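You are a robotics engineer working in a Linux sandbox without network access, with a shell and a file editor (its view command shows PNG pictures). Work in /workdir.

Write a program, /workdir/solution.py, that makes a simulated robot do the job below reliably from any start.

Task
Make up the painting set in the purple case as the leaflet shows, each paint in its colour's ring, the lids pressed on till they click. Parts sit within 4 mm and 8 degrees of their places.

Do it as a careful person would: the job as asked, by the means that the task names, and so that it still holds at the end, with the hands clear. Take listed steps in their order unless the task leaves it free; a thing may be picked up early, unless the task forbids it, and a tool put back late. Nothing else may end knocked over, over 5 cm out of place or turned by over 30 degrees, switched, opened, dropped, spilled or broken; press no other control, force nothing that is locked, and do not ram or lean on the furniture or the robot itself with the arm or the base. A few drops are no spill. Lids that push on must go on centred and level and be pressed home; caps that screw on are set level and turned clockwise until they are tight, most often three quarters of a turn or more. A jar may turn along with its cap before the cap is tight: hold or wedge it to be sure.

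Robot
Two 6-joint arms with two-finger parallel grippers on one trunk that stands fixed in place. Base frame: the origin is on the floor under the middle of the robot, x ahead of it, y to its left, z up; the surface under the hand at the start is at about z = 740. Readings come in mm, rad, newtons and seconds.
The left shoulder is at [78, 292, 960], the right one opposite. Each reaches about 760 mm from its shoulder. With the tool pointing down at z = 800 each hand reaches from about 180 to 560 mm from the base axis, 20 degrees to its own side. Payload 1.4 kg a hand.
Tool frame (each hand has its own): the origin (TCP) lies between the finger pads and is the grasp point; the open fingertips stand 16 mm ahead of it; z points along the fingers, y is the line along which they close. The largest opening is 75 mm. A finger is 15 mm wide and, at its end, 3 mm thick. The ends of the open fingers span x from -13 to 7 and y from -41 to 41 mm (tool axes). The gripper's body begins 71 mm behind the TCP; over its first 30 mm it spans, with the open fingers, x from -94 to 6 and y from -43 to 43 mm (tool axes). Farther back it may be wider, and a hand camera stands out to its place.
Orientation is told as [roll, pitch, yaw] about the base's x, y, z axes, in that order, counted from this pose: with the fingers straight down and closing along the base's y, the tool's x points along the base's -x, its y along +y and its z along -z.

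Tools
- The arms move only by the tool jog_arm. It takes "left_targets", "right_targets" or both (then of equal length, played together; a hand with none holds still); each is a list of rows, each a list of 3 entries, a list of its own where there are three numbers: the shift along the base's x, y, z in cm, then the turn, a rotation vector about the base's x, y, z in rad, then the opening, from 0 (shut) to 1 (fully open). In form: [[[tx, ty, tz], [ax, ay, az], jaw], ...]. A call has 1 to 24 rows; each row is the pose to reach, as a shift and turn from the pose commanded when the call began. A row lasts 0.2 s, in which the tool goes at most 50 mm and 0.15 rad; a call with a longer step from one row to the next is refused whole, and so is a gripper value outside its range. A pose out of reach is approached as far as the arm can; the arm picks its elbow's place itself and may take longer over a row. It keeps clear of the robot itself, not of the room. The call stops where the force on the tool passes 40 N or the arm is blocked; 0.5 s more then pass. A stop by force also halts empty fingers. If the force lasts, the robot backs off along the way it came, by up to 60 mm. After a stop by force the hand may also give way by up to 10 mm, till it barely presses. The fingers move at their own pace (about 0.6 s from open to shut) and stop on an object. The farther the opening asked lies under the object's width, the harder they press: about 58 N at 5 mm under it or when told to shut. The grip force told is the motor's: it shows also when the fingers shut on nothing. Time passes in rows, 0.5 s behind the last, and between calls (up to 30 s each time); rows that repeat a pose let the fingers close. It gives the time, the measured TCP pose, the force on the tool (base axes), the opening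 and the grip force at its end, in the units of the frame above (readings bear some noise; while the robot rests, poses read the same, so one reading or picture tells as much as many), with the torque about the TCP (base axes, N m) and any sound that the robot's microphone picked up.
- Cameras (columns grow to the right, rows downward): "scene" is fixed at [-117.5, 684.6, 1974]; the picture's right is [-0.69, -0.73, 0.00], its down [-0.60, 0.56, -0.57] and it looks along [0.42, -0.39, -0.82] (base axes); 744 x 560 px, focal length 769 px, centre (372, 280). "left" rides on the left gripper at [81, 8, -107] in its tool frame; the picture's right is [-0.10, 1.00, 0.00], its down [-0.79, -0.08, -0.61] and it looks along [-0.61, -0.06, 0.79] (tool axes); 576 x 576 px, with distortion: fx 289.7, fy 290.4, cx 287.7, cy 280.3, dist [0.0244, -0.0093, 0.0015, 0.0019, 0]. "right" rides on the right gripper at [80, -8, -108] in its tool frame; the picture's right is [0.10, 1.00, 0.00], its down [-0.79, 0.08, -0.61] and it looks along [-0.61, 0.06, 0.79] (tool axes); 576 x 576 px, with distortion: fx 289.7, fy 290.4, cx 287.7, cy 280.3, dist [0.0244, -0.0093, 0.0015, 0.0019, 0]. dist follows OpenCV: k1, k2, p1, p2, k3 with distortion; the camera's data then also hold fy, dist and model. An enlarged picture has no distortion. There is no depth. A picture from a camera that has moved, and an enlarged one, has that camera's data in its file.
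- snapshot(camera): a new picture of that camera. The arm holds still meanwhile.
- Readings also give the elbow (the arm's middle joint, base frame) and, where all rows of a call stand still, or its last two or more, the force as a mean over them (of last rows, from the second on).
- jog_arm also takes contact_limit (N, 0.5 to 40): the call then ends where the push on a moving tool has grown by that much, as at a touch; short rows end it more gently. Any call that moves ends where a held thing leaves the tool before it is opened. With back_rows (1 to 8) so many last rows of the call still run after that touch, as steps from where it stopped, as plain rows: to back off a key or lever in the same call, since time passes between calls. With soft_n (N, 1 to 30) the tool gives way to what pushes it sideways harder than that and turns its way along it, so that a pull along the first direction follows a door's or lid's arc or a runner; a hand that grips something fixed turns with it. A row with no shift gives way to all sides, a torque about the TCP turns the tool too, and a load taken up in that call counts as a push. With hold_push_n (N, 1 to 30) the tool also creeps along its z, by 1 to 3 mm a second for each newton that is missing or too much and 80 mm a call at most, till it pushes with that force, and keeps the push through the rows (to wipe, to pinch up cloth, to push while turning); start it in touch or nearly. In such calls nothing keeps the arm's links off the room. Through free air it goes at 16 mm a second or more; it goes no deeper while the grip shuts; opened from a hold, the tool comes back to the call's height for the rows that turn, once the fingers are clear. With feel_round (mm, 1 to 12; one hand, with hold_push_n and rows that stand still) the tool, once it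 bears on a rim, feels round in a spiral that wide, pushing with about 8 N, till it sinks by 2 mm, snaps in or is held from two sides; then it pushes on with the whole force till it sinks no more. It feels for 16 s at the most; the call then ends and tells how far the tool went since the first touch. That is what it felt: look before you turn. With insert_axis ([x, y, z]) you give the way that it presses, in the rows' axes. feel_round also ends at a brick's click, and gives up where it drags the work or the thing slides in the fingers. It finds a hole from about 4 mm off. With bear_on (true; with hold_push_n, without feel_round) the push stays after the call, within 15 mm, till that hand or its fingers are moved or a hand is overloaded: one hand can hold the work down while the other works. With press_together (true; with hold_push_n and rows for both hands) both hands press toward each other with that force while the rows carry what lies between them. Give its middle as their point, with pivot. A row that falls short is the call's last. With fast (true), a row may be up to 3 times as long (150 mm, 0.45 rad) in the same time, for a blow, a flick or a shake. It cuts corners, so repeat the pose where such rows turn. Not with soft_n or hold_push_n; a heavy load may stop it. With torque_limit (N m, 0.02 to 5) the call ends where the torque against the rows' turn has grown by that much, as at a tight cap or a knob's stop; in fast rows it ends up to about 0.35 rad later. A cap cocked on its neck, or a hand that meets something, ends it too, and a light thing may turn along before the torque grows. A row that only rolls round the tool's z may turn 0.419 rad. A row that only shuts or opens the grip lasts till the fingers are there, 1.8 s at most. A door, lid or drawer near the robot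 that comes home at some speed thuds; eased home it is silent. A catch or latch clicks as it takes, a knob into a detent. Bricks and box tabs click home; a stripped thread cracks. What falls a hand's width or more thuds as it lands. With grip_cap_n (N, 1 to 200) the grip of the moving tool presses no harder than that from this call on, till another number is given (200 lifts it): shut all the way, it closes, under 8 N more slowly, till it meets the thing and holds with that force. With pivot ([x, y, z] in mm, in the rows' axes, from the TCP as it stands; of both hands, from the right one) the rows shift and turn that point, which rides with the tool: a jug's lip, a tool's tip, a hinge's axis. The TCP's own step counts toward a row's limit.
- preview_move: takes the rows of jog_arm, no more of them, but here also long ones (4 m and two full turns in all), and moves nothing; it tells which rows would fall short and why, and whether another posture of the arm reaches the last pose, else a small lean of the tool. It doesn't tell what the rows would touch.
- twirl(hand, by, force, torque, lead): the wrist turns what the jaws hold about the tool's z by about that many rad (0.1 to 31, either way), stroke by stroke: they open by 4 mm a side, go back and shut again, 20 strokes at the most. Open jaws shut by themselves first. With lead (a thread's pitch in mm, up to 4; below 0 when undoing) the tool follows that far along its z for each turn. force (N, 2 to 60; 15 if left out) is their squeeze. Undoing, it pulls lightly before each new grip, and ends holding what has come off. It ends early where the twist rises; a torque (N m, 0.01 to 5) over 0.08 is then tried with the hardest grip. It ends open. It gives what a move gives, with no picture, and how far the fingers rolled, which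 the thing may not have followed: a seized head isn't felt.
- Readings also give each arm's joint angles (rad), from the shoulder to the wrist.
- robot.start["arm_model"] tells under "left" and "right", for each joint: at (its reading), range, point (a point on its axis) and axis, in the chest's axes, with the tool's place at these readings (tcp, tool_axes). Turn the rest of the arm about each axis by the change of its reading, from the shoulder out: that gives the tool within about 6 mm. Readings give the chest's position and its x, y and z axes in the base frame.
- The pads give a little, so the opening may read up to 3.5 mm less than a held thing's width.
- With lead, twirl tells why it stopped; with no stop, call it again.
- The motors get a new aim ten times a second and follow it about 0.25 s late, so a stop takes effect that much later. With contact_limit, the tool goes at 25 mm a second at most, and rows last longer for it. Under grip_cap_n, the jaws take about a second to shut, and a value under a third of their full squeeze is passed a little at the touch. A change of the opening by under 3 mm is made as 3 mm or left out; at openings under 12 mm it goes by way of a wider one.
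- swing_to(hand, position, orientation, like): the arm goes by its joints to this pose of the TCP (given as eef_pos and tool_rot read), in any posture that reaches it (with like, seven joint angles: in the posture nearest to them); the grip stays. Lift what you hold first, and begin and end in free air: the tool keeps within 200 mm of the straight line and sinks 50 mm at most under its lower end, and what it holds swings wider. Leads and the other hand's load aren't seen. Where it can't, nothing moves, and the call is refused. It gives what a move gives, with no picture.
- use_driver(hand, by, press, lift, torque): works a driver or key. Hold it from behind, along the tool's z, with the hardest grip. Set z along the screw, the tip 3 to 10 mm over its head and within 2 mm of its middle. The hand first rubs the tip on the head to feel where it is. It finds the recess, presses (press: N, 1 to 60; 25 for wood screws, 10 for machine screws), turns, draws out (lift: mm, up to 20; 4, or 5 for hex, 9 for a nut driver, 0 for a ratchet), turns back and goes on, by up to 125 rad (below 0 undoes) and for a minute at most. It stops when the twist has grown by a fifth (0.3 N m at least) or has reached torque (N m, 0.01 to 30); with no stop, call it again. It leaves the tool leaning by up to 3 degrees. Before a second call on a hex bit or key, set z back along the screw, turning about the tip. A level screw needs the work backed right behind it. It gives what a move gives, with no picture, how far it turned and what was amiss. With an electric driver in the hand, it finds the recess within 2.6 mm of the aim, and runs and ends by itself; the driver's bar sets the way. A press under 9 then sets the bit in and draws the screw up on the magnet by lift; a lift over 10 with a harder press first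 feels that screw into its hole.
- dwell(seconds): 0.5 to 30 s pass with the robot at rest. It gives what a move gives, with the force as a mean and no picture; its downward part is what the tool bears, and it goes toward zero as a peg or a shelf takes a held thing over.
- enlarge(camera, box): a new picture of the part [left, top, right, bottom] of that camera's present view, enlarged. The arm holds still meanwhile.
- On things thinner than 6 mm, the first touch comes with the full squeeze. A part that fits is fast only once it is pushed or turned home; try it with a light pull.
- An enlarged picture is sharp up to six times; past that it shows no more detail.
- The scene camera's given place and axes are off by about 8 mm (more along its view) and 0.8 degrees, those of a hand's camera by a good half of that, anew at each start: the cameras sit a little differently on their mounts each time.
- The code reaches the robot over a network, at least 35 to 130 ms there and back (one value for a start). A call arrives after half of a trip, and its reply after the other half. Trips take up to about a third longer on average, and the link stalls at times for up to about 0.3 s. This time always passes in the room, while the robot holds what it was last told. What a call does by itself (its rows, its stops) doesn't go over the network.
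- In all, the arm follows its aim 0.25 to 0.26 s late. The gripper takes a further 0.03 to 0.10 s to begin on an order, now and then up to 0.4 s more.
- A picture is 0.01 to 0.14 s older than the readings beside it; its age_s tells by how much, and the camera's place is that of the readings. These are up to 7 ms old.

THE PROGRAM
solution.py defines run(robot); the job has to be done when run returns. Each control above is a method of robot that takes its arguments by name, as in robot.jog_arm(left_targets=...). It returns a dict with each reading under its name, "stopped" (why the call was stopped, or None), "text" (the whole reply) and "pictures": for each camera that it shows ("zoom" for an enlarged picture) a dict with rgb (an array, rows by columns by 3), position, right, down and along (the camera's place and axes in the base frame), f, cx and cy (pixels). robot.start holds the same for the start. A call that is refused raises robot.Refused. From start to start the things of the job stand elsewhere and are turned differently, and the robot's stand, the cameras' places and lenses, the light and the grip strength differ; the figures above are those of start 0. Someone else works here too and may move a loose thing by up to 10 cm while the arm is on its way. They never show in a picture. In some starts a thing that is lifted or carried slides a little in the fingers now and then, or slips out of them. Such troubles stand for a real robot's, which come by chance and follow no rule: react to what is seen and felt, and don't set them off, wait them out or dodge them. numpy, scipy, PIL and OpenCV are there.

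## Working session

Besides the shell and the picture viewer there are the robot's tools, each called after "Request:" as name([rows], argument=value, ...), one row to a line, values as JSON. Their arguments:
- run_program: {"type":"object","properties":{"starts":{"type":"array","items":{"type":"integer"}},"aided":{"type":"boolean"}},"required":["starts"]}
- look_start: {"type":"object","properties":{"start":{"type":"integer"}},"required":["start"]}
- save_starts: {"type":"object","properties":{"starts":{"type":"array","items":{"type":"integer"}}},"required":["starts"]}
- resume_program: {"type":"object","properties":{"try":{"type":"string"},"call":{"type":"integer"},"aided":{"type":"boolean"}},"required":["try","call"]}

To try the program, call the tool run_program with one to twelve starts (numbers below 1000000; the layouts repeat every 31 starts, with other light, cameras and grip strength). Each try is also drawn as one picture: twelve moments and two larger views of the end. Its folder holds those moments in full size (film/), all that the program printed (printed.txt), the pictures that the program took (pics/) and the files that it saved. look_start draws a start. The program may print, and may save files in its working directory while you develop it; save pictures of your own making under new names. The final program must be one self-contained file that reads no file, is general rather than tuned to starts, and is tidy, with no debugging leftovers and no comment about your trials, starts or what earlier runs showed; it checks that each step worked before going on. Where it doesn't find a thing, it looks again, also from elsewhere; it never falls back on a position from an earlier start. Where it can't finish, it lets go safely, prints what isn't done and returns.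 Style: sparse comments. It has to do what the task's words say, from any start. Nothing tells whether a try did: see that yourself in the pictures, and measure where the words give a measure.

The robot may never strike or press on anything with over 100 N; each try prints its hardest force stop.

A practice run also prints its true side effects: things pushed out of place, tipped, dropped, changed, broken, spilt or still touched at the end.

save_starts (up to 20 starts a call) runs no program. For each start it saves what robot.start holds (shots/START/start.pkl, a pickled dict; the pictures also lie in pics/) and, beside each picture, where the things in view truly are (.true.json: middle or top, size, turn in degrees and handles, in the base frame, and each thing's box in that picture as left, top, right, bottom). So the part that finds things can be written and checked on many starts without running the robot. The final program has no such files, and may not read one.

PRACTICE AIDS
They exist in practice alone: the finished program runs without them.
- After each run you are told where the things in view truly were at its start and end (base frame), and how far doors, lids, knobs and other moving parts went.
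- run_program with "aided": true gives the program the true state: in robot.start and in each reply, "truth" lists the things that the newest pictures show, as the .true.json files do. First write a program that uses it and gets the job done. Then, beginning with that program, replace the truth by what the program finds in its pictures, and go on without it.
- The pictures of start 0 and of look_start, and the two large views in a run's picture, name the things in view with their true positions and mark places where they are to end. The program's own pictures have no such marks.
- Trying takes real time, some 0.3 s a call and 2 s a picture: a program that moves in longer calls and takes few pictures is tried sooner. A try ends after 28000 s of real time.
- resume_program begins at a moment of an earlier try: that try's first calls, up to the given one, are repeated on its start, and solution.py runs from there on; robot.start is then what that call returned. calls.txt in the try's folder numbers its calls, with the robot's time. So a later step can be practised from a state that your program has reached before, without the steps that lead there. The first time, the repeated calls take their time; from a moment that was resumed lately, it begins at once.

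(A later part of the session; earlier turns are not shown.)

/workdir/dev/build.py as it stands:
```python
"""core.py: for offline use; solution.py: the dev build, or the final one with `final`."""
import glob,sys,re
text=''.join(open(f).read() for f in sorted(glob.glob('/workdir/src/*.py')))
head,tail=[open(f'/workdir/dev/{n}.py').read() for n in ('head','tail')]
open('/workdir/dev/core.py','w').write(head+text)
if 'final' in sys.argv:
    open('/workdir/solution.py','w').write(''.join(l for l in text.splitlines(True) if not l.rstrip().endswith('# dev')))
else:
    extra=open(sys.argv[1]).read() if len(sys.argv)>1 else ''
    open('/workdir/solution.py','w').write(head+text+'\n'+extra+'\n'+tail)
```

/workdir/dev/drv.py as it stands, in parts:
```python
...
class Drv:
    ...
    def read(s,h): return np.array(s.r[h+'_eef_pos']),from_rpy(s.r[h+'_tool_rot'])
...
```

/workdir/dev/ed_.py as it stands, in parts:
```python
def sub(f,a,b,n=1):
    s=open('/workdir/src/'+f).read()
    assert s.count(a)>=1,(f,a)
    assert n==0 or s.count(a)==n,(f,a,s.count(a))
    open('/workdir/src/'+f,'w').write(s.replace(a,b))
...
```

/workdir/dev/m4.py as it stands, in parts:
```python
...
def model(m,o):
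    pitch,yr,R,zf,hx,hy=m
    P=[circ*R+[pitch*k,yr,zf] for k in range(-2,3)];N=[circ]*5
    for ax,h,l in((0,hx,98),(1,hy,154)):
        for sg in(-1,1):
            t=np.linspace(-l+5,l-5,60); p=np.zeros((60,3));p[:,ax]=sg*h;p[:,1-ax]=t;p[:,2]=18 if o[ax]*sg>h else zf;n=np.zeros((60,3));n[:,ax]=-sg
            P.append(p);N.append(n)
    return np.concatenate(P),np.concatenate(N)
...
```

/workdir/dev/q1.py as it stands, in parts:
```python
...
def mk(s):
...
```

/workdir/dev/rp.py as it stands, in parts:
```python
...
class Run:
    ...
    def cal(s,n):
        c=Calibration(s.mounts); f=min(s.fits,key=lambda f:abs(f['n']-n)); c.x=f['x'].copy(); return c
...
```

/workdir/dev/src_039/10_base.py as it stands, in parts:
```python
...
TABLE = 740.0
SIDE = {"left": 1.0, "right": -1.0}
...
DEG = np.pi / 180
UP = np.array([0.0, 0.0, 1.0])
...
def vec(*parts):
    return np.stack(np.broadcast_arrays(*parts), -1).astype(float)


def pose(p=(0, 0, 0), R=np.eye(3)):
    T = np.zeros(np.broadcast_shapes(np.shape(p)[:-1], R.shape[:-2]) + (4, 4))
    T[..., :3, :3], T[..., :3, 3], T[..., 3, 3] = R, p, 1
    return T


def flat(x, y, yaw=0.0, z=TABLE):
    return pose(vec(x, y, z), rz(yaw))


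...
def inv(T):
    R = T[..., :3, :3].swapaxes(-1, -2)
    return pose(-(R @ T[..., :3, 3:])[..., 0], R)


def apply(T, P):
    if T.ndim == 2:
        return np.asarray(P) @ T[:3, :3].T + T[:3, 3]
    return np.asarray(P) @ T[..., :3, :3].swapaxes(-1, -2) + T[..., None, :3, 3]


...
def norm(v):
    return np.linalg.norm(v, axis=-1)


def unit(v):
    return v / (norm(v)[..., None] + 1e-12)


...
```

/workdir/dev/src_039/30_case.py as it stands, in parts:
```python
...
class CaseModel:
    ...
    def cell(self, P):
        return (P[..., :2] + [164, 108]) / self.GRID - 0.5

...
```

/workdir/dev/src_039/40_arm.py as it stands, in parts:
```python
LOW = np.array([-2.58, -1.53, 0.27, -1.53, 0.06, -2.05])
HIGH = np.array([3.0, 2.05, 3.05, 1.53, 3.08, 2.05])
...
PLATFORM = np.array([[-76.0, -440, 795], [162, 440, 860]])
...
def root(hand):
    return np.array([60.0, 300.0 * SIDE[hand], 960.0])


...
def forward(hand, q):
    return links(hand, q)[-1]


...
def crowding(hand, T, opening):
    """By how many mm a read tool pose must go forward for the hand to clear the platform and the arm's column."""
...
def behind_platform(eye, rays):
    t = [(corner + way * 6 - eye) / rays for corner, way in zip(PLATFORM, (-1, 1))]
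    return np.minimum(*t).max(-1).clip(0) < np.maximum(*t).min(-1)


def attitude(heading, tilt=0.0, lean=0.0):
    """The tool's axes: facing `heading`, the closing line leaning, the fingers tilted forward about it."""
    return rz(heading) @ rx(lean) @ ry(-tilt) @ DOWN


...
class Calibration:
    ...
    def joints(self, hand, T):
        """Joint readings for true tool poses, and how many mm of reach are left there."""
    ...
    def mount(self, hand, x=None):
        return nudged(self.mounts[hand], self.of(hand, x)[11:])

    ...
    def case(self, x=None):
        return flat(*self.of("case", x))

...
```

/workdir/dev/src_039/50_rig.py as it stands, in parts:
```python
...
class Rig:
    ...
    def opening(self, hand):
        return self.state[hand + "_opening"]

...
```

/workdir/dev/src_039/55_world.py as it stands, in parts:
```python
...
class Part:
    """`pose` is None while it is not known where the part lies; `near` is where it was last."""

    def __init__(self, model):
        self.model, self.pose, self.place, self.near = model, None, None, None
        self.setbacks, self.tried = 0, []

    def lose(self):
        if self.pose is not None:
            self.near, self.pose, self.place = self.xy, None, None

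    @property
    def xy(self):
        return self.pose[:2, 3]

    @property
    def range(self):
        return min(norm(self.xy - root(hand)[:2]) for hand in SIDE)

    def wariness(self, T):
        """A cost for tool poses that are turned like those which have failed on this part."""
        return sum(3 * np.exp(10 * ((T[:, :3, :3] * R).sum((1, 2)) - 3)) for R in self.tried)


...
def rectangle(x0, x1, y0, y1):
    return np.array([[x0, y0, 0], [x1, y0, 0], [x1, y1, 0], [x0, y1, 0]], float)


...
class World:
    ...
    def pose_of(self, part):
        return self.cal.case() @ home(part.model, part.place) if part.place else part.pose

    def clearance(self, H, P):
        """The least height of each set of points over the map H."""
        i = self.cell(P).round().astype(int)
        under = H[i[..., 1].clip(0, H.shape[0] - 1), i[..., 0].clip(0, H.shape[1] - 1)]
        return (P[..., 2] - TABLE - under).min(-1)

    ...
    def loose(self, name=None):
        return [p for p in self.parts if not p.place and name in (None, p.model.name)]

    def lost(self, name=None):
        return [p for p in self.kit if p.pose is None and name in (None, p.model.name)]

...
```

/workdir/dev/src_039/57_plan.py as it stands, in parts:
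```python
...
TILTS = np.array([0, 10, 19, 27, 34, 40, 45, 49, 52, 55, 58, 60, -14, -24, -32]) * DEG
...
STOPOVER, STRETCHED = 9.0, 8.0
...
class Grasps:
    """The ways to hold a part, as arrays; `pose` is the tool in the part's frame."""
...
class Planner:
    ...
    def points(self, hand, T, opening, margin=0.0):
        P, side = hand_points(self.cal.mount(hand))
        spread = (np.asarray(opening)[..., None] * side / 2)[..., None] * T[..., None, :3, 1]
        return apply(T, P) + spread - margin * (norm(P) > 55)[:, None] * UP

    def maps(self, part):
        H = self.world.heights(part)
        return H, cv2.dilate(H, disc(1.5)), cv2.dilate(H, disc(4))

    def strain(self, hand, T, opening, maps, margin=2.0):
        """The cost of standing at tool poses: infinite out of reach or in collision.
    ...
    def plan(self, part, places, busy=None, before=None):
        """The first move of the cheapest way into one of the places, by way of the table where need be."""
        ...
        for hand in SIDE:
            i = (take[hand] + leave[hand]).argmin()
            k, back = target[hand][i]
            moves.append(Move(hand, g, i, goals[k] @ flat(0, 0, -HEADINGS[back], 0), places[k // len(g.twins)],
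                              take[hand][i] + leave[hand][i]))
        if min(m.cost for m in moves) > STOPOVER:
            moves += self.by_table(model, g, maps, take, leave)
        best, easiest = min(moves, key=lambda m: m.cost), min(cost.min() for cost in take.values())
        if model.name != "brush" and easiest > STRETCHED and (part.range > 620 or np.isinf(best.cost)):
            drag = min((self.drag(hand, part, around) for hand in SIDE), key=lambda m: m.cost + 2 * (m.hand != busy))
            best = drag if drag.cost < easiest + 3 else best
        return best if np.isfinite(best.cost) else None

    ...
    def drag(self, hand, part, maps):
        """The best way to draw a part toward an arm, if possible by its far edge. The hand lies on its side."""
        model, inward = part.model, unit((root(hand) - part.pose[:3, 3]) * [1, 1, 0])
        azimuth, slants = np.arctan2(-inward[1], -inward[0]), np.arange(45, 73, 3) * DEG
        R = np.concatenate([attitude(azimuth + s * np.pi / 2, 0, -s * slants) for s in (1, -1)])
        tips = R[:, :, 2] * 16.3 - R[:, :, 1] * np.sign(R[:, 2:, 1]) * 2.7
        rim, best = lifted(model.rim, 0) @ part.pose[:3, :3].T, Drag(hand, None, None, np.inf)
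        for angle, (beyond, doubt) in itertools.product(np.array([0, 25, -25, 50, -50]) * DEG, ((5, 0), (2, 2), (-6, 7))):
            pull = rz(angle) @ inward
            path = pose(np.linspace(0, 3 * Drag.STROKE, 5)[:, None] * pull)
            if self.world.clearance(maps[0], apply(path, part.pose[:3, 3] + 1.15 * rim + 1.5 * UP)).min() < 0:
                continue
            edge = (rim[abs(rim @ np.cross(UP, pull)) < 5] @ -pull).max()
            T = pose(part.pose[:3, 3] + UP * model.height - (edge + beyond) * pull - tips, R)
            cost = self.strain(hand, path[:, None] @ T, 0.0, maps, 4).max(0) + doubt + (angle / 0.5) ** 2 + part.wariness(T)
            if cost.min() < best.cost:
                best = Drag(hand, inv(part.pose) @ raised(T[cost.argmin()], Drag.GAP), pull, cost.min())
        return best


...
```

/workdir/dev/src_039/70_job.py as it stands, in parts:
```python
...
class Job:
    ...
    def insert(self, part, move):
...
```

```bash
cd /workdir; cat src/35_gripper.py src/60_sight.py; cat dev/rp.py dev/ph.py dev/pp.py
```

```text
# A finger's corners in the tool frame, with y counted outward from its pad.
FINGER_BACK = np.array([[5.7, 2.7, 16.0], [5.7, 7.0, -10.5], [5.7, 24.3, -51.5]])
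FINGER_PAD = np.array([[5.3, 0.2, 16.5], [-6.5, 0.1, 16.2], [-18.5, 0.1, 2.5], [-46, 1.9, -27.5]])


def on_finger(P, side, opening):
    return (np.asarray(P, float) + [0, opening / 2, 0]) * [1, side, 1]


def finger_room(held, opening):
    """How far the fingers stay above the foot of a part that they hold."""
    corners = np.concatenate([on_finger(np.r_[FINGER_PAD, FINGER_BACK], side, opening) for side in (-1, 1)])
    return apply(inv(held), corners)[:, 2].min()


def along_line(corners, step):
    s = np.r_[0, np.cumsum(norm(np.diff(corners, axis=0)))]
    t = np.linspace(0, s[-1], int(s[-1] / step) + 2)
    return vec(*[np.interp(t, s, c) for c in corners.T])


def hide_gripper(view, mount, margin):
    view.hidden[:] = 0
    grow = margin * view.f / 130
    tip = np.r_[FINGER_BACK[:2], FINGER_PAD[:3]]
    base = np.r_[FINGER_BACK[1:], FINGER_PAD[2:], [[5.7, 28, -64], [-70, 2, -58], [5.7, 0, -64]]]
    for side in (-1, 1):
        for P in (tip, base):
            view.hide(view.project(mount, on_finger(P, side, view.opening)), grow)
    view.hide(view.project(mount, [[x, y, z] for y in (-66, 66) for x, z in ((6, -53), (10, -125))]), grow)


def align_fingers(view, mount, reaches):
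    """Fits the camera's pose in the tool frame to the fingers' outlines; gives it and its information matrix."""
    parts = []
    for side in (-1, 1):
        for line, inward in ((FINGER_BACK, (0, -1, 0)), (FINGER_PAD, (0, 1, 0)),
                             (np.array([[5.5, 0.9, 16.4], [5.5, 1.9, 16.4]]), (0, 0, -1))):
            P = on_finger(along_line(line, 1.5 if len(line) > 2 else 0.2), side, view.opening)
            P = P[1:-1][(P[1:-1, 2] > -40) & (P[1:-1, 0] > -36)]
            parts.append((P, unit(np.gradient(P, axis=0)), np.tile(np.multiply(inward, [1, side, 1]), (len(P), 1))))
    P, along, inward = [np.concatenate(p) for p in zip(*parts)]
    first, H = mount, None
    for reach in reaches:
        u, n = view.normals(mount, P, along, inward)
        offset, strength, _, behind = scan(view, u, n, reach, lambda c: -np.minimum(c.max(2), 4.7))
        ok = (strength > 0.2) & (abs(chroma(behind)).max(1) < 0.2)
        if ok.sum() < 40:
            return first, None
        g = view.slopes(mount, P[ok], n[ok])
        x, H, r = robust_step(-np.c_[g, np.cross(P[ok] - mount[:3, 3], g)], offset[ok], stiffness(4, 0.4),
                              between(mount, first), max(0.5, reach / 5))
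        mount = nudged(mount, x)
    return mount, H / 6 if (abs(r) < 1).sum() > 0.45 * len(P) else None


def hide_arm(view, cam, frames):
    ball = np.r_[np.eye(3), -np.eye(3), unit(np.indices((2, 2, 2)).reshape(3, -1).T - 0.5)]
    joints = list(frames[:5, :3, 3]) + list(apply(frames[5], [[-44, 0, -70], [0, 0, -20]]))
    for A, B in zip(joints, joints[1:]):
        P = np.r_[A + 55 * ball, B + 55 * ball]
        if ((P - cam[:3, 3]) @ cam[:3, 2]).min() > 30:
            view.hide(view.project(cam, P))


def hand_points(mount):
    """Points on the hand's outside, and for each the way it goes along y as the fingers open."""
    lines = (np.r_[FINGER_BACK, [[5.7, 28, -64]]], np.array([[5.7, 0, 16.3], [5.7, 0, -40]]),
             np.array([[5.7, 2.7, 16.3], [-7, 2.7, 16.3], [-94, 22, -50]]),
             np.array([[5.7, 0, 16.3], [-7, 0, 16.3], [-94, 2, -50], [-94, 22, -50], [-94, 22, -64]]))
    finger = np.concatenate([along_line(line, 7) for line in lines])
    body = [along_line(np.array([[x, -45, z], [x, 45, z]]), 15) for x, z in ((7, -56), (7, -100), (-94, -71))]
    body.append(np.array([[-85, y, z] for y in (-35, 35) for z in (-120, -180, -240)]))
    camera = [apply(mount, along_line(np.array([[-14, -10, z], [14, -10, z]]), 7)) for z in (1, -10, -22)]
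    camera.append(apply(mount, [[x, 12, z] for x in (-14, 14) for z in (1, -22)]))
    fixed = np.concatenate(body + camera)
    return (np.r_[finger, finger * [1, -1, 1], fixed],
            np.r_[np.ones(len(finger)), -np.ones(len(finger)), np.zeros(len(fixed))])


def body_points(model):
    return np.r_[lifted(model.rim[::2], 0), lifted(model.rim[::2], model.height)]


def in_frame(T, mm, deg):
    """A prior whose spreads are given along the axes of T."""
    M = np.kron(np.eye(2), T[:3, :3])
    return M @ stiffness(mm, deg) @ M.T


class Sight:
    """Keeps the calibration and the world up to date from pictures."""

    def __init__(self, rig, world):
        self.rig, self.cal, self.world = rig, rig.cal, world

    def mask(self, view, cam, bodies):
        """Hides (model, pose) pairs in a copy of the view."""
        view = copy.copy(view)
        view.hidden = view.hidden.copy()
        for model, T in bodies:
            P = apply(T, body_points(model))
            depth = (P - cam[:3, 3]) @ cam[:3, 2]
            if depth.min() > 10:
                view.hide(view.project(cam, P), 1.0 * view.f / depth.mean())
        return view

    def before(self, view, cam, part, T):
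        """Hides what stands between the camera and a part at T."""
        view = copy.copy(view)
        view.hidden = view.hidden.copy()
        limit = (T[:3, 3] - cam[:3, 3]) @ cam[:3, 2] - 15
        top = vec(*np.mgrid[-160:160:33j, -104:104:21j], RIM).reshape(-1, 3)
        for P in [apply(self.cal.case(), top)] + [apply(S, body_points(model)) for model, S in self.bodies(part)]:
            depth = (P - cam[:3, 3]) @ cam[:3, 2]
            P = P[(depth > 10) & (depth < limit)]
            if len(P) > 2 and P[:, 2].max() > T[2, 3]:
                view.hide(view.project(cam, P), 8)
        return view

    def bodies(self, without=None):
        return [(p.model, self.world.pose_of(p)) for p in self.world.parts if p is not without]

    def case_corners(self, margin=25):
        return apply(self.cal.case(), [[x * (160 + margin), y * (104 + margin), FOAM] for x in (-1, 1) for y in (-1, 1)])

    def case(self, view, bodies=(), rough=False):
        """The case's pose as it shows in this view, or None."""
        filled = [p.place for p in self.world.parts if p.place]
        cam = self.cal.camera(view)
        view = self.mask(view, cam, bodies)
        eye = inv(self.cal.case()) @ cam
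        if rough:
            eye = align_case_roughly(view, eye, stiffness(20, 4))
        eye, information, good, share = align_case(view, eye, stiffness(10, 3), filled)
        if good < 25 or share < (0.6 if good < 60 else 0.4):
            note("no case", view.name, good, share)  # dev
            return None
        noise = stiffness(0.05, 0.01) if view.name == "scene" else stiffness(0.5, 0.15)
        surprise = self.cal.learn(view.name, lambda x: inv(self.cal.case(x)) @ self.cal.camera(view, x), eye,
                                  information, noise)
        cam = self.cal.camera(view)
        eye = align_case(view, inv(self.cal.case()) @ cam, stiffness(1.0, 0.25), filled, (4, 3), eye)[0]
        note("case", view.name, good, share, surprise)  # dev
        return cam @ inv(eye)

    def fingers(self, view):
        mount, information = align_fingers(view, self.cal.mount(view.name), (12, 8, 4, 3))
        if information is None:
            return False
        self.cal.learn(view.name, lambda x: self.cal.mount(view.name, x), mount, information, stiffness(0.4, 0.15))
        return True

    def fit_at(self, view, xy, choices, span):
        """The best fit round a spot, at any height that the part may lie at there, or None."""
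        model, cam = choices[0][0], self.cal.camera(view)
        prior = FAR_OFF if view.name == "scene" else ASKEW if self.world.on_case(xy, 20) or model.name == "brush" else LYING
        best = None
        for z in self.world.grounds(model, xy):
            fit = best_fit(view, cam, np.r_[xy, z], choices, span, prior)
            if fit and (best is None or fit.share > best.share + 0.1):
                best = fit
        return best

    def closer(self, view, fit):
        """The same thing, told from its likes in an enlarged picture, or None."""
        view = self.rig.look_at(view.name, apply(fit.pose, body_points(fit.model) * [3, 3, 1]))
        choices = [(fit.model, yaw_of(fit.pose))] if fit.model.name == "brush" else UPRIGHTS
        closer = self.fit_at(view, fit.pose[:2, 3], choices, 16)
        note("closer", fit.model.name, fit.pose[:3, 3], fit.share, closer and (closer.model.name, closer.share))  # dev
        return closer

    def scan(self, view, low, high):
        """Takes in the parts that show on the table between two corners."""
        world = self.world

        def skip(P):
            return world.on_case(P, 6) or world.behind_leaflet(P) > 0

        for fit in detect(view, self.cal.camera(view), low, high, skip, self.fit_at):
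            known = any(norm(p.xy - fit.pose[:2, 3]) < 20 for p in world.loose(fit.model.name))
            fit = fit if known or view.name == "scene" else self.closer(view, fit)
            if fit and not skip(fit.pose[:3, 3]):
                world.absorb(fit)
        note("scan", view.name, "lost", [p.model.name for p in world.lost()])  # dev

    def seek(self, view, part, xy):
        """Looks for one part all round a spot, also on the case and among other things."""
        world, model, eye = self.world, part.model, self.cal.camera(view)[:3, 3]
        for place in world.places(model.name) * (model.name != "lid"):
            if self.seated(view, model, place, 0.65):
                part.pose, part.place = self.cal.case() @ home(model, place), place
                return
        known = [unit(apply(T, UP * m.height) - eye) for m, T in self.bodies() if m is model or m.name not in PAINTS]
        spots = [xy + d for d in itertools.product(np.arange(-150, 151, 50), repeat=2)]
        fits = [self.fit_at(view, spot, turns_of(model), 30) for spot in spots if world.behind_leaflet(spot) < 0]
        fits = [f for f in fits if f and f.model is model]
        for fit in sorted(fits, key=lambda f: -f.share):
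            ray = apply(fit.pose, UP * model.height) - eye
            if all(norm(unit(ray) - k) * norm(ray) > 12 for k in known):
                known.append(unit(ray))
                fit = self.closer(view, fit)
                if fit and fit.model is model:
                    world.put(part, fit.pose)
                    return

    def lying(self, view, part, span=22):
        """The part's pose where it is thought to lie, or None."""
        model, cam = part.model, self.cal.camera(view)
        choices = [(model, yaw_of(part.pose) + a * DEG) for a in ((0, -9, 9) if model.symmetry else (0,))]
        free = self.fit_at(view, part.xy, choices, span)
        if free is None and model.name in FIGURES:
            free = self.fit_at(view, part.xy, turns_of(model), span)
            free = free if free and free.share > 0.8 else None
        if free is None:
            free = Fit(view.about(cam, part.pose[:3, 3], 70), cam, model, part.pose, LYING, (7, 4, 2.5, 1.5, 1))
            if free.share < 0.7:
                return None
        T = level(free.pose, self.world.ground(model, free.pose))
        fit = Fit(view.about(cam, T[:3, 3], 70), cam, model, T, stiffness([15, 15, 1.5], [0.5, 0.5, 15]), (1.5, 1, 1),
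                  free.pose)
        fit = (fit if fit.share > free.share - 0.2 else free).sharpen(view, cam)
        note("lying", model.name, between(part.pose, fit.pose)[:3], fit.pose[2, 3], fit.share, free.share, fit.shown)  # dev
        show(view, cam, fit)  # dev
        return fit.pose if fit.share > 0.5 else None

    def confirm(self, view, model, T, prior):
        """The pose of a part that is expected at T, or None."""
        cam = self.cal.camera(view)
        fits = [Fit(view, cam, model, T, prior, reaches).sharpen(view, cam) for reaches in ((1,), (3, 2, 1.5, 1))]
        fit = max(fits, key=lambda f: f.crisp + 0.15 * f.share)
        note("confirm", model.name, between(T, fit.pose)[:3], between(T, fit.pose)[3:] / DEG, fit.share, fit.crisp, fit.shown)  # dev
        show(view, cam, fit)  # dev
        return fit.pose if fit.share + fit.crisp > 0.9 else None

    def in_jaws(self, view, part):
        """The pose of the part between the open fingers, or None."""
        view = self.before(view, self.cal.camera(view), part, part.pose)
        T = self.confirm(view, part.model, part.pose, stiffness([2.5, 2.5, 1], [1, 1, 2]))
        return self.lying(view, part, 12) if T is None else T

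    def under_lid(self, view, T, lid):
        """The pose of a lid at T, moved to where its pot shows; `lid` is where the held lid is."""
        pot = raised(T, FLOOR - LID_ON)
        colour = min(PAINTS, key=lambda c: norm(apply(self.cal.case(), [*PAINTS[c], 0])[:2] - T[:2, 3]))
        view = self.mask(view, self.cal.camera(view), [(MODELS["lid"], lid)])
        seen = self.confirm(view, Sunk(MODELS[colour], FOAM - FLOOR + 1), pot, stiffness([1.2, 1.2, 0.7], 0.3))
        return T if seen is None else pose((seen - pot)[:3, 3]) @ T

    def in_hand(self, view, part, held):
        """The part's pose in the tool's frame, looked for about `held`, or None."""
        model, cam = part.model, self.cal.camera(view)
        tool = cam @ inv(self.cal.mount(view.name))
        guess = tool @ held
        view = self.before(view, cam, part, guess)
        near, straight, wide = [in_frame(tool, *s) for s in (([2, 1, 2], [1, 2.5, 2]), ([8, 1, 8], [0.3, 0.3, 1]),
                                                             ([10, 1.5, 10], [3, 15, 8]))]
        fits = [Fit(view, cam, model, guess, prior, reaches).sharpen(view, cam, near)
                for prior, reaches in ((near, (1,)), (straight, (2.5, 1.5, 1)), (near, (2.5, 1.5, 1, 1)))]
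        slid = []
        for x, z, pitch in itertools.product((0, -5, 5), (0, -5, 5, 10), (0, -12, 12)):
            start = nudged(guess, np.r_[tool[:3, :3] @ [x, 0, z], tool[:3, 1] * pitch * DEG])
            slid += [Fit(view, cam, model, start, prior, (4, 2.5, 1.5, 1)) for prior in (wide, straight)[:1 + (x == 0)]]
        for fit in sorted(slid, key=lambda f: -f.share):
            if len(fits) < 8 and all(norm(between(f.pose, fit.pose) * [1, 1, 1, 25, 25, 25]) > 1.2 for f in fits):
                fits.append(fit.sharpen(view, cam, wide))

        def merit(fit):
            x = between(guess, fit.pose)
            return fit.crisp + 0.15 * fit.share - 0.03 * np.log1p(x @ near @ x)

        best = max(fits, key=merit)
        note("in hand", between(guess, best.pose)[:3], between(guess, best.pose)[3:] / DEG, best.share, best.crisp, fits.index(best))  # dev
        show(view, cam, best)  # dev
        return inv(tool) @ best.pose if best.share + best.crisp > 0.8 else None

    def seated(self, view, model, place, least=0.4):
        """Whether such a part shows in this place, by its outline and the colour of its top."""
        cam, T = self.cal.camera(view), self.cal.case() @ home(model, place)
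        if model.name == "brush":
            fit, top = self.bedded(view, cam, T), 1.0
        else:
            shown = model if model.name == "lid" else Sunk(model, FOAM - FLOOR + 1)
            fit = Fit(view, cam, shown, T, stiffness([1.5, 1.5, 0.7], 2), (2.5, 1.5, 1))
            hue, rim = model.layers[-1]
            u = view.project(cam, apply(T, rim * [0.5, 0.5, 1]))
            top = (hue_maps(sample(view.log, u[None]), view.white)[hue] * view.shows(u)).mean()
        off = between(T, fit.pose)
        note("seated", model.name, off[:3], off[3:] / DEG, fit.share, fit.shown, top)  # dev
        show(view, cam, fit)  # dev
        return min(fit.share, (1 + top) / 2) > least and norm(off[:3]) < 3.5

    @staticmethod
    def bedded(view, cam, T):
        """The best fit of a brush that lies in its slot at T, or with either end up on the foam."""
        shown, prior = Sunk(MODELS["brush"], 4.7), in_frame(T, [0.7, 1.5, 0.5], [0.5, 1, 0.3])
        fits = [Fit(view, cam, shown, T @ pose((0, 4 * up, 4 * abs(up)), rx(3.7 * up * DEG)), prior, (2.5, 1.5, 1))
                for up in (0, 1, -1)]
        return max(fits, key=lambda f: f.sharpen(view, cam).crisp + 0.3 * f.share + 0.06 * (f is fits[0]))
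"""Replay helpers."""
import sys,glob,pickle; sys.path.insert(0,'/workdir/dev')
from core import *; import core; from rec import *; from mont import mont; from common import *
np.set_printoptions(suppress=True,precision=1,linewidth=190)
def rd(r,h): return pose(r[h+'_eef_pos'],Rotation.from_euler('xyz',r[h+'_tool_rot']).as_matrix()@DOWN)
def qq(r,h): return np.delete(r[h+'_joint angles'],2)
class Run:
    def __init__(s,name):
        s.d=sorted(glob.glob('/workdir/runs/'+name+'*'))[0]; s.all=load(s.d); s.L={l['n']:l for l in s.all if 'call' in l}
        last={}
        for n in sorted(s.L):
            r=s.L[n]['r']; last.update({k:v for k,v in r.items() if k.startswith(('left','right'))}); r.update(last)
        s.fits=[l for l in s.all if l.get('tag')=='fit']
        n=int(s.d.split('start')[-1]); import json
        j=lambda h:json.load(open(f'{s.d}/pics/000_{h}.json'))
        s.mounts={}
        for l in s.L.values():
            if l['call']=='enlarge' and l['kw']['camera'] in SIDE and l['kw']['camera'] not in s.mounts and l['kw']['box'][2]-l['kw']['box'][0]>570:
                h=l['kw']['camera']; s.mounts[h]=inv(rd(l['r'],h))@given_pose(l['r']['pictures']['zoom'])
    def cal(s,n):
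        c=Calibration(s.mounts); f=min(s.fits,key=lambda f:abs(f['n']-n)); c.x=f['x'].copy(); return c
    def view(s,n,cal=None):
        l=s.L[n]; h=l['kw']['camera']; v=View(pic(l),h)
        if h in SIDE: v.q,v.opening=qq(l['r'],h),l['r'][h+'_opening']; hide_gripper(v,(cal or s.cal(n)).mount(h),1.5)
        return v
def aims(R):
    """n -> (hand, list of commanded poses of the rows)"""
    A={}; out={}
    for n in sorted(R.L):
        l=R.L[n]; kw=l['kw']; r=l['r']
        if l['call']=='swing_to':
            h=kw['hand']; A[h]=pose(kw['position'],Rotation.from_euler('xyz',kw['orientation']).as_matrix()@DOWN); out[n]=(h,[A[h]])
        elif l['call']=='jog_arm':
            h='left' if 'left_targets' in kw else 'right'
            if h not in A: continue
            Ts=[nudged(A[h],np.r_[np.array(a)*10,b]) for a,b,c in kw[h+'_targets']]; out[n]=(h,Ts)
            A[h]=rd(r,h) if r['stopped'] else Ts[-1]
    return out
"""ph.py RUN:n ... : pictures with what is hidden tinted"""
import sys; sys.path.insert(0,'/workdir/dev')
from rp import *
ims=[]; RS={}
for a in sys.argv[1:]:
    r,n=a.split(':'); n=int(n); R=RS.setdefault(r,None) or Run(r); RS[r]=R
    while R.L[n]['call']!='enlarge': n-=1
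    cal=R.cal(n); v=R.view(n,cal); cam=cal.camera(v); im=(255*(v.rgb/255.)**0.7).astype(np.uint8)
    m=behind_platform(cam[:3,3],v.rays(cam,vec(*np.meshgrid(*map(np.arange,v.size)))))
    im[m]=im[m]*0.6+[100,0,0]; im[v.hidden>0]=im[v.hidden>0]*0.6+[0,0,100]
    print(a,n,v.name,cam[:3,3],'base',cal.x[6:9],cal.x[23:26],'scene',cal.x[34:37], 'white',v.white)
    cv2.putText(im,a[4:]+f' {n}',(5,25),0,.9,(255,255,0),2); ims.append(im)
mont(ims,cols=4,h=380)
"""pp.py RUN cols height n n n : montage of the pictures of these calls"""
import sys; sys.path.insert(0,'/workdir/dev')
from rec import *; from mont import mont
import glob
d=sorted(glob.glob('/workdir/runs/'+sys.argv[1]+'*'))[0]; L={l['n']:l for l in load(d) if 'call' in l}
ims=[]
for n in map(int,sys.argv[4:]):
    while 'zoom' not in L[n]['r']['pictures']: n-=1
    im=pic(L[n])['rgb'].copy(); cv2.putText(im,str(n),(5,25),0,.9,(255,255,0),2); ims.append(im)
mont(ims,cols=int(sys.argv[2]),h=int(sys.argv[3]) or None)
```

```bash
cd /workdir; grep -n "PLAN lid\|SETBACK\|around\|lying lid" runs/039_start24/notes.txt | sed -n 1,200p | tail -42 | cut -c1-200; ls runs/039_start24 | head -20
```

```text
81:[114] around [ 1.   3.  -0.3] 3.13 [ 0.1 -0.1  0.2] miss [ 0.6  2.8 -0.4] [ 0.6 -1.   0.3]
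96:[129] around [1.3 0.7 0.7] 1.48 [ 0.1 -0.4 -0. ] miss [0.9 1.2 1. ] [-0.2 -0.2 -0.6]
111:[142] around [-0.1 -0.7 -0.9] -0.71 [-0.1 -0.3 -0.1] miss [-0.3 -0.6 -0.6] [0.5 0.5 0.2]
126:[157] around [ 0.4  0.4 -0.7] -0.13 [ 0.  -0.   0.1] miss [ 0.2 -0.  -0.8] [ 0.7 -0.4  1.1]
141:[171] around [ 0.5  1.8 -0.5] 1.04 [-0.  -0.4  0.1] miss [ 0.2  1.6 -0.2] [0.5 0.2 0.4]
158:[186] around [ 1.4  1.1 -2.3] 2.69 [ 0.2 -0.   0.1] miss [ 2.   0.9 -1.8] [-0.9  0.1 -1.2]
173:[199] around [-0.   0.3 -2. ] 0.30 [-0.4  0.3  0.1] miss [-0.2  0.3 -2. ] [-0.4 -0.9  0.2]
175:[201] around [ 0.   0.4 -0.4] 0.37 [-0.6  0.1  0.1] miss [ 0.  -0.  -0.4] [-0.5 -0.7 -1.3]
190:[216] around [ 0.6 -1.3 -0.5] -1.35 [-0.7  0.2 -0.2] miss [-0.7 -2.1 -0.5] [-1.  -0.5 -0.3]
205:[230] around [ 0.6  1.2 -2.5] 1.08 [ 0.1  0.3 -0.2] miss [ 0.   1.5 -2.2] [-0.7 -1.7  0.7]
207:[232] around [ 0.4  0.3 -0.1] 0.49 [ 0.   0.3 -0.1] miss [ 0.6  0.4 -0.3] [-0.7 -0.5 -1.1]
222:[249] around [-0.1 -1.  -0.2] -0.99 [-0.1 -0.2 -0.2] miss [-0.2 -1.  -0.1] [1.6 0.2 2.1]
237:[263] around [ 0.5 -0.5  0.1] -0.51 [-0.1 -0.   0.1] miss [ 0.2 -0.1  0.6] [ 0.3 -0.4  0.3]
247:[271] PLAN lid [ 488.1 -236.7] right 0.00 blue 4.00
248:[273] lying lid [ 1.8  3.3 -1. ] 739.03 0.99 0.99 1.00
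249:[274] lying lid [-0.2 -0.2 -0.1] 738.91 1.00 1.00 1.00
250:[274] PLAN lid [ 489.7 -233.6] right 0.00 blue 4.00
252:[276] around [ 1.  -0.4  0. ] -1.00 [-0.2 -0.1 -0. ] miss [ 0.7  0.6 -0. ] [0.6 0.1 0.9]
264:[286] PLAN lid [ 393.3 -198.2] right 0.00 pink 4.00
265:[289] lying lid [ 2.   2.5 -1.4] 738.62 0.99 0.99 1.00
266:[290] lying lid [-0. -0. -0.] 738.61 1.00 1.00 1.00
267:[290] PLAN lid [ 395.2 -195.7] right 0.00 pink 4.00
269:[292] SETBACK lid it does not show between the f
272:[296] PLAN lid [ 341.6 -192.3] right 0.00 pink 4.00
273:[298] lying lid [-0.   1.2 -0.7] 739.02 1.00 1.00 1.00
274:[299] lying lid [-0.   0.   0.1] 739.08 0.99 0.99 1.00
275:[299] PLAN lid [ 341.6 -191. ] right 0.00 pink 4.00
277:[301] around [ 0.1 -0.4 -0.3] -0.17 [ 0.1 -0.3  0.1] miss [-0.1 -0.2  0.1] [0.4 0.4 0.6]
289:[310] PLAN lid [ 592.3 -110.2] right 27.00 yellow 4.47
290:[313] lying lid [-6.4  2.3  3. ] 739.15 1.00 1.00 1.00
291:[314] lying lid [ 0.  0. -0.] 739.12 1.00 1.00 1.00
292:[314] PLAN lid [ 585.9 -107.9] right 27.00 yellow 4.47
294:[316] around [ 1.6 -0.6  0.1] -1.63 [-0.2 -0.2 -0.1] miss [ 1.5 -0.4  0.3] [0.4 0.5 0.9]
306:[325] PLAN lid [187.3 -72.3] right 32.00 green 6.93
307:[327] lying lid [-0.4 -1.2  3.4] 738.71 1.00 1.00 1.00
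308:[328] lying lid [-0.  -0.  -0.1] 738.62 1.00 1.00 1.00
309:[328] PLAN lid [186.9 -73.5] right 32.00 green 9.93
311:[330] around [1.6 0.4 0.5] 0.40 [ 0.2 -0.3  0.1] miss [1.2 0.7 0.7] [0.5 0.4 0. ]
323:[340] SETBACK lid there is no way to take it
340:[346] SETBACK lid there is no way to take it
371:[354] SETBACK lid there is no way to take it
402:[362] SETBACK lid there is no way to take it
calls.txt
film
film.png
fit_0043.jpg
fit_0045.jpg
fit_0050.jpg
fit_0054.jpg
fit_0068.jpg
fit_0069.jpg
fit_0071.jpg
fit_0073.jpg
fit_0075.jpg
fit_0078.jpg
fit_0083.jpg
fit_0084.jpg
fit_0086.jpg
fit_0088.jpg
fit_0091.jpg
fit_0095.jpg
fit_0097.jpg
```

View /workdir/shots/24/pics/000_scene.png

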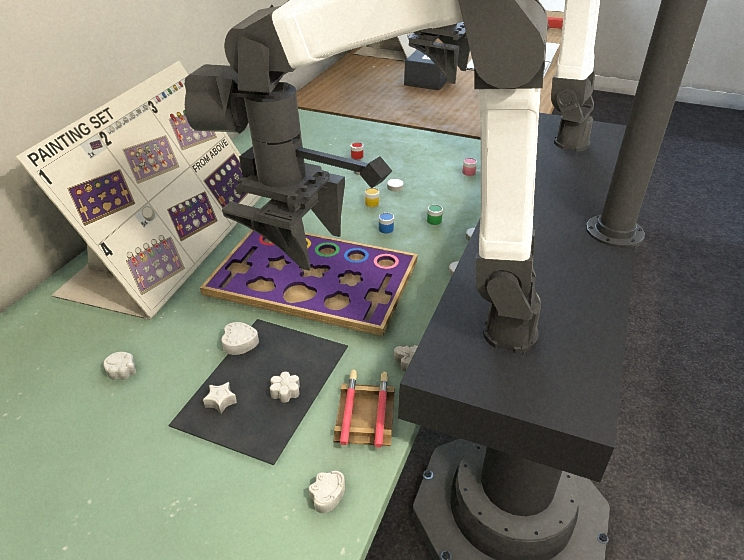

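```bash
cd /workdir; python3 dev/build.py; cat > dev/n24.py <<'E'
import sys; sys.path.insert(0,'dev')
from q1 import *
from rp import Run
W=mk(24); R=Run('039_start24'); cal=R.cal(338); W.cal.x[:]=cal.x; W.cal.mounts=cal.mounts
np.set_printoptions(suppress=True,precision=1,linewidth=190)
print(W.cal.x[40:42],W.cal.x[42]/DEG, 'corners',apply(W.cal.case(),rectangle(-160,160,-104,104))[:,:2])
print('base',cal.x[6:9],cal.x[23:26])
for p in W.parts: print(p.model.name,p.xy)
lids=W.loose('lid')
part=min(lids,key=lambda p:norm(p.xy-[186,46])) if lids else None
if part is None or norm(part.xy-[186,46])>20:
    part=W.lost('lid')[0]
part.pose=flat(185.1,45.5,0,740)
for p in W.parts:
    if p is not part: p.pose=None
P=Planner(W); maps=P.maps(part); g=Grasps(part.model)
for h in SIDE:
    T=part.pose@g.pose
    Z=np.zeros_like(maps[0])
    c=P.strain(h,T,g.opening,(Z,Z,Z))
    for i in np.flatnonzero(np.isfinite(c)):
        pts=P.points(h,T[i],g.opening[i],2); 
        idx=W.cell(pts).round().astype(int); cl=pts[:,2]-TABLE-maps[1][idx[:,1],idx[:,0]]; k=cl.argmin()
        print(h,g.heading[i]*10,round(TILTS[g.tilt[i]]/DEG),round(c[i],1),'clear',round(cl[k],1),pts[k],apply(inv(T[i]),pts[k]))
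E
python3 dev/n24.py
```

```text
[417.4 155.9] -176.6763378725776 corners [[571.1 269. ]
 [251.6 250.5]
 [263.7  42.8]
 [583.1  61.4]]
base [11.  -0.1 -2.2] [-7.  -1.5  0.3]
star [412. 459.]
butterfly [194. 282.]
daisy [340. 406.]
frog [217. 531.]
heart [450. 345.]
paw [582. 458.]
red [ 528. -299.]
yellow [ 416. -115.]
green [ 277. -100.]
blue [355. -35.]
pink [ 265. -322.]
lid [ 395. -196.]
lid [ 587. -109.]
brush [199. 394.]
brush [241. 407.]
left 0 -32 4.7 clear -10.0 [260.1  71.4 747.6] [-68.1  25.9 -27.8]
left 10 -32 5.4 clear -9.3 [258.3 100.8 748.3] [-73.5  41.7 -31.9]
left 20 -32 6.4 clear -10.0 [264.4  46.8 747.6] [-68.1 -25.9 -27.8]
left 340 -32 6.3 clear -10.6 [262.7  59.1 747. ] [-62.7  39.3 -23.7]
left 350 -32 5.3 clear -10.6 [259.1  72.4 747. ] [-62.7  39.3 -23.7]
right 0 -32 3.3 clear -10.0 [260.1  71.4 747.6] [-68.1  25.9 -27.8]
right 10 -32 4.2 clear -9.3 [258.3 100.8 748.3] [-73.5  41.7 -31.9]
right 330 -32 5.2 clear -10.6 [263.8  45.4 747. ] [-62.7  39.3 -23.7]
right 340 -32 4.3 clear -10.6 [262.7  59.1 747. ] [-62.7  39.3 -23.7]
right 350 -32 3.4 clear -10.6 [259.1  72.4 747. ] [-62.7  39.3 -23.7]
```

```bash
cd /workdir/dev; python3 - <<'E'
from ed_ import *
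sub('57_plan.py','''        if model.name != "brush" and easiest > STRETCHED and (part.range > 620 or np.isinf(best.cost)):''',
'''        if model.name != "brush" and easiest > STRETCHED and (part.range > 620 or part.close or np.isinf(best.cost)):''')
sub('57_plan.py','''        """The best way to draw a part toward an arm, if possible by its far edge. The hand lies on its side."""
        model, inward = part.model, unit((root(hand) - part.pose[:3, 3]) * [1, 1, 0])
        azimuth, slants = np.arctan2(-inward[1], -inward[0]), np.arange(45, 73, 3) * DEG
''','''        """The best way to draw a part into easy reach, if possible by its far edge. The hand lies on its side."""
        model, inward = part.model, vec(1, 0, 0) if part.close else unit((root(hand) - part.pose[:3, 3]) * [1, 1, 0])
        azimuth, slants = np.arctan2(-inward[1], -inward[0]), np.arange(36, 73, 3) * DEG
''')
sub('55_world.py','''    def wariness(self, T):''','''    @property
    def close(self):
        return self.xy[0] < PLATFORM[1, 0] + 70

    def wariness(self, T):''')
E
cd ..; python3 dev/build.py; cat >> dev/n24.py <<'E'
for h in SIDE:
    d=P.drag(h,part,maps); print(h,d.cost,d.pull, None if d.grasp is None else np.arccos(-d.grasp[2,2])/DEG, None if d.grasp is None else d.grasp[:3,3])
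    if d.grasp is not None: print(W.cal.joints(h,part.pose@d.grasp)[0].round(2).tolist())
for p,c in zip(W.lost('red')+W.lost('pink')+W.lost('blue')+W.lost('green')+W.lost('yellow'),['red','pink','blue','green','yellow']): p.place=c; p.pose=W.pose_of(p)
for k in range(3):
    m=P.plan(part,['red'],'left'); print(type(m).__name__,m.hand,m.cost,np.arccos(-m.grasp[2,2])/DEG,part.xy)
    if not isinstance(m,Drag): break
    part.pose=pose(39*m.pull)@part.pose
E
python3 dev/n24.py | tail -8
```

```text
left 350 -32 5.3 clear -10.6 [259.1  72.4 747. ] [-62.7  39.3 -23.7]
right 0 -32 3.3 clear -10.0 [260.1  71.4 747.6] [-68.1  25.9 -27.8]
right 10 -32 4.2 clear -9.3 [258.3 100.8 748.3] [-73.5  41.7 -31.9]
right 330 -32 5.2 clear -10.6 [263.8  45.4 747. ] [-62.7  39.3 -23.7]
right 340 -32 4.3 clear -10.6 [262.7  59.1 747. ] [-62.7  39.3 -23.7]
right 350 -32 3.4 clear -10.6 [259.1  72.4 747. ] [-62.7  39.3 -23.7]
left inf None None None
right inf None None NoneTraceback (most recent call last):
  File "/workdir/dev/n24.py", line 30, in <module>
    m=P.plan(part,['red'],'left'); print(type(m).__name__,m.hand,m.cost,np.arccos(-m.grasp[2,2])/DEG,part.xy)
                                                          ^^^^^^
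AttributeError: 'NoneType' object has no attribute 'hand'
```

```bash
cd /workdir; cat > dev/n25.py <<'E'
exec(open('dev/n24.py').read().split("for h in SIDE:")[0].replace("for p in W.parts: print(p.model.name,p.xy)",""))
np.set_printoptions(suppress=True,precision=2,linewidth=190)
for h in SIDE:
  for az in (120,150,180,210,240):
    for s in (1,-1):
      for sl in (30,45,60):
        R=attitude(az*DEG+s*np.pi/2,0,-s*sl*DEG)
        tips=R[:,2]*16.3-R[:,1]*np.sign(R[2,1])*2.7
        pull=-np.array([np.cos(az*DEG),np.sin(az*DEG),0])
        T=pose(part.pose[:3,3]+UP*part.model.height-(part.model.radius+5)*pull-tips,R)
        q,spare=W.cal.joints(h,T); room=np.minimum(q-LOW,HIGH-q).min()
        if room<0: continue
        cr=crowding(h,forward(h,q),np.array(0.)); eyes=(T@W.cal.mount(h))[:3,3]+np.array([0,50])[:,None]*UP
        hid=behind_platform(eyes,T[:3,3]-[5,0,10]-eyes)
        cl=W.clearance(maps[1],P.points(h,T,0.,4))
        print(h,az,s,sl,q,'crowd',round(float(cr),1),hid,'clear',round(cl,1),P.strain(h,T[None],0.,maps,4))
print(part.model.radius,part.model.height)
E
python3 dev/n25.py
```

```text
[417.4 155.9] -176.6763378725776 corners [[571.1 269. ]
 [251.6 250.5]
 [263.7  42.8]
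 [583.1  61.4]]
base [11.  -0.1 -2.2] [-7.  -1.5  0.3]
left 120 1 30 [ 1.26  0.76  1.79  1.06  1.48 -1.32] crowd 91.1 [False False] clear 11.7 [inf]
left 120 1 45 [ 1.24  1.02  1.47  1.39  1.45 -1.37] crowd 79.5 [False False] clear 11.7 [inf]
left 120 -1 30 [1.01 0.75 1.83 1.05 1.61 1.6 ] crowd 50.7 [ True  True] clear 11.7 [inf]
left 120 -1 45 [1.01 1.   1.51 1.38 1.61 1.61] crowd 45.5 [ True  True] clear 11.7 [inf]
left 150 1 30 [ 1.15  0.76  1.78  1.    1.29 -0.95] crowd 69.2 [False False] clear 11.7 [inf]
left 150 1 45 [ 1.09  1.    1.49  1.32  1.2  -1.09] crowd 48.9 [False False] clear 11.7 [inf]
left 150 -1 30 [0.92 0.67 1.99 0.94 1.39 1.98] crowd 32.6 [ True  True] clear 11.7 [inf]
left 150 -1 45 [0.88 0.91 1.71 1.24 1.34 1.89] crowd 16.2 [False False] clear 11.7 [inf]
left 180 1 30 [ 1.03  0.7   1.88  0.81  1.14 -0.54] crowd 40.9 [False False] clear 11.7 [inf]
left 180 1 45 [ 0.95  0.9   1.68  1.06  0.97 -0.74] crowd 24.6 [False False] clear 11.7 [inf]
left 180 1 60 [ 0.89  1.14  1.42  1.39  0.85 -0.97] crowd 18.8 [False False] clear 7.2 [inf]
left 180 -1 60 [0.71 1.01 1.78 1.25 0.99 2.04] crowd -1.5 [False False] clear -2.9 [inf]
left 210 1 30 [ 0.94  0.58  2.09  0.49  1.06 -0.06] crowd 33.7 [False False] clear 11.7 [inf]
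left 210 1 45 [ 0.82  0.72  2.01  0.6   0.82 -0.25] crowd 19.1 [False False] clear 11.7 [inf]
left 210 1 60 [ 0.74  0.92  1.85  0.83  0.61 -0.51] crowd 13.8 [False False] clear 7.2 [inf]
left 240 1 30 [0.87 0.45 2.35 0.1  1.09 0.47] crowd 52.0 [ True  True] clear 11.7 [inf]
left 240 1 45 [ 0.74  0.54  2.41 -0.07  0.82  0.38] crowd 41.5 [ True  True] clear 11.7 [inf]
left 240 1 60 [ 0.64  0.7   2.41 -0.2   0.54  0.3 ] crowd 30.4 [ True  True] clear -1.3 [inf]
right 120 -1 30 [1.   0.66 1.97 0.27 1.09 0.52] crowd 32.7 [ True  True] clear 11.7 [inf]
right 120 -1 45 [0.9  0.7  2.09 0.02 0.84 0.5 ] crowd 24.1 [ True  True] clear 11.7 [inf]
right 120 -1 60 [ 0.82  0.81  2.16 -0.28  0.58  0.54] crowd 14.1 [ True  True] clear 2.5 [inf]
right 150 -1 30 [ 1.03  0.82  1.65  0.71  1.03 -0.04] crowd 22.1 [False False] clear 11.7 [inf]
right 150 -1 45 [ 0.94  0.92  1.6   0.76  0.77 -0.17] crowd 13.1 [False False] clear 11.7 [inf]
right 150 -1 60 [ 0.87  1.08  1.47  0.93  0.53 -0.37] crowd 7.4 [False False] clear -1.3 [inf]
right 180 -1 30 [ 1.1   0.97  1.35  1.1   1.09 -0.55] crowd 26.2 [False False] clear 11.7 [inf]
right 180 -1 45 [ 1.03  1.18  1.08  1.39  0.9  -0.73] crowd 19.9 [False False] clear 11.7 [inf]
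right 210 1 30 [1.02 0.91 1.5  1.23 1.32 1.98] crowd 22.6 [False  True] clear 11.7 [inf]
right 210 -1 30 [ 1.19  1.07  1.17  1.36  1.24 -1.  ] crowd 56.0 [False False] clear 11.7 [inf]
right 240 1 30 [1.08 1.04 1.26 1.4  1.54 1.58] crowd 9.3 [ True  True] clear 11.7 [inf]
right 240 -1 30 [ 1.28  1.08  1.17  1.44  1.44 -1.39] crowd 75.0 [False False] clear 11.7 [inf]
17.5 11.7
```

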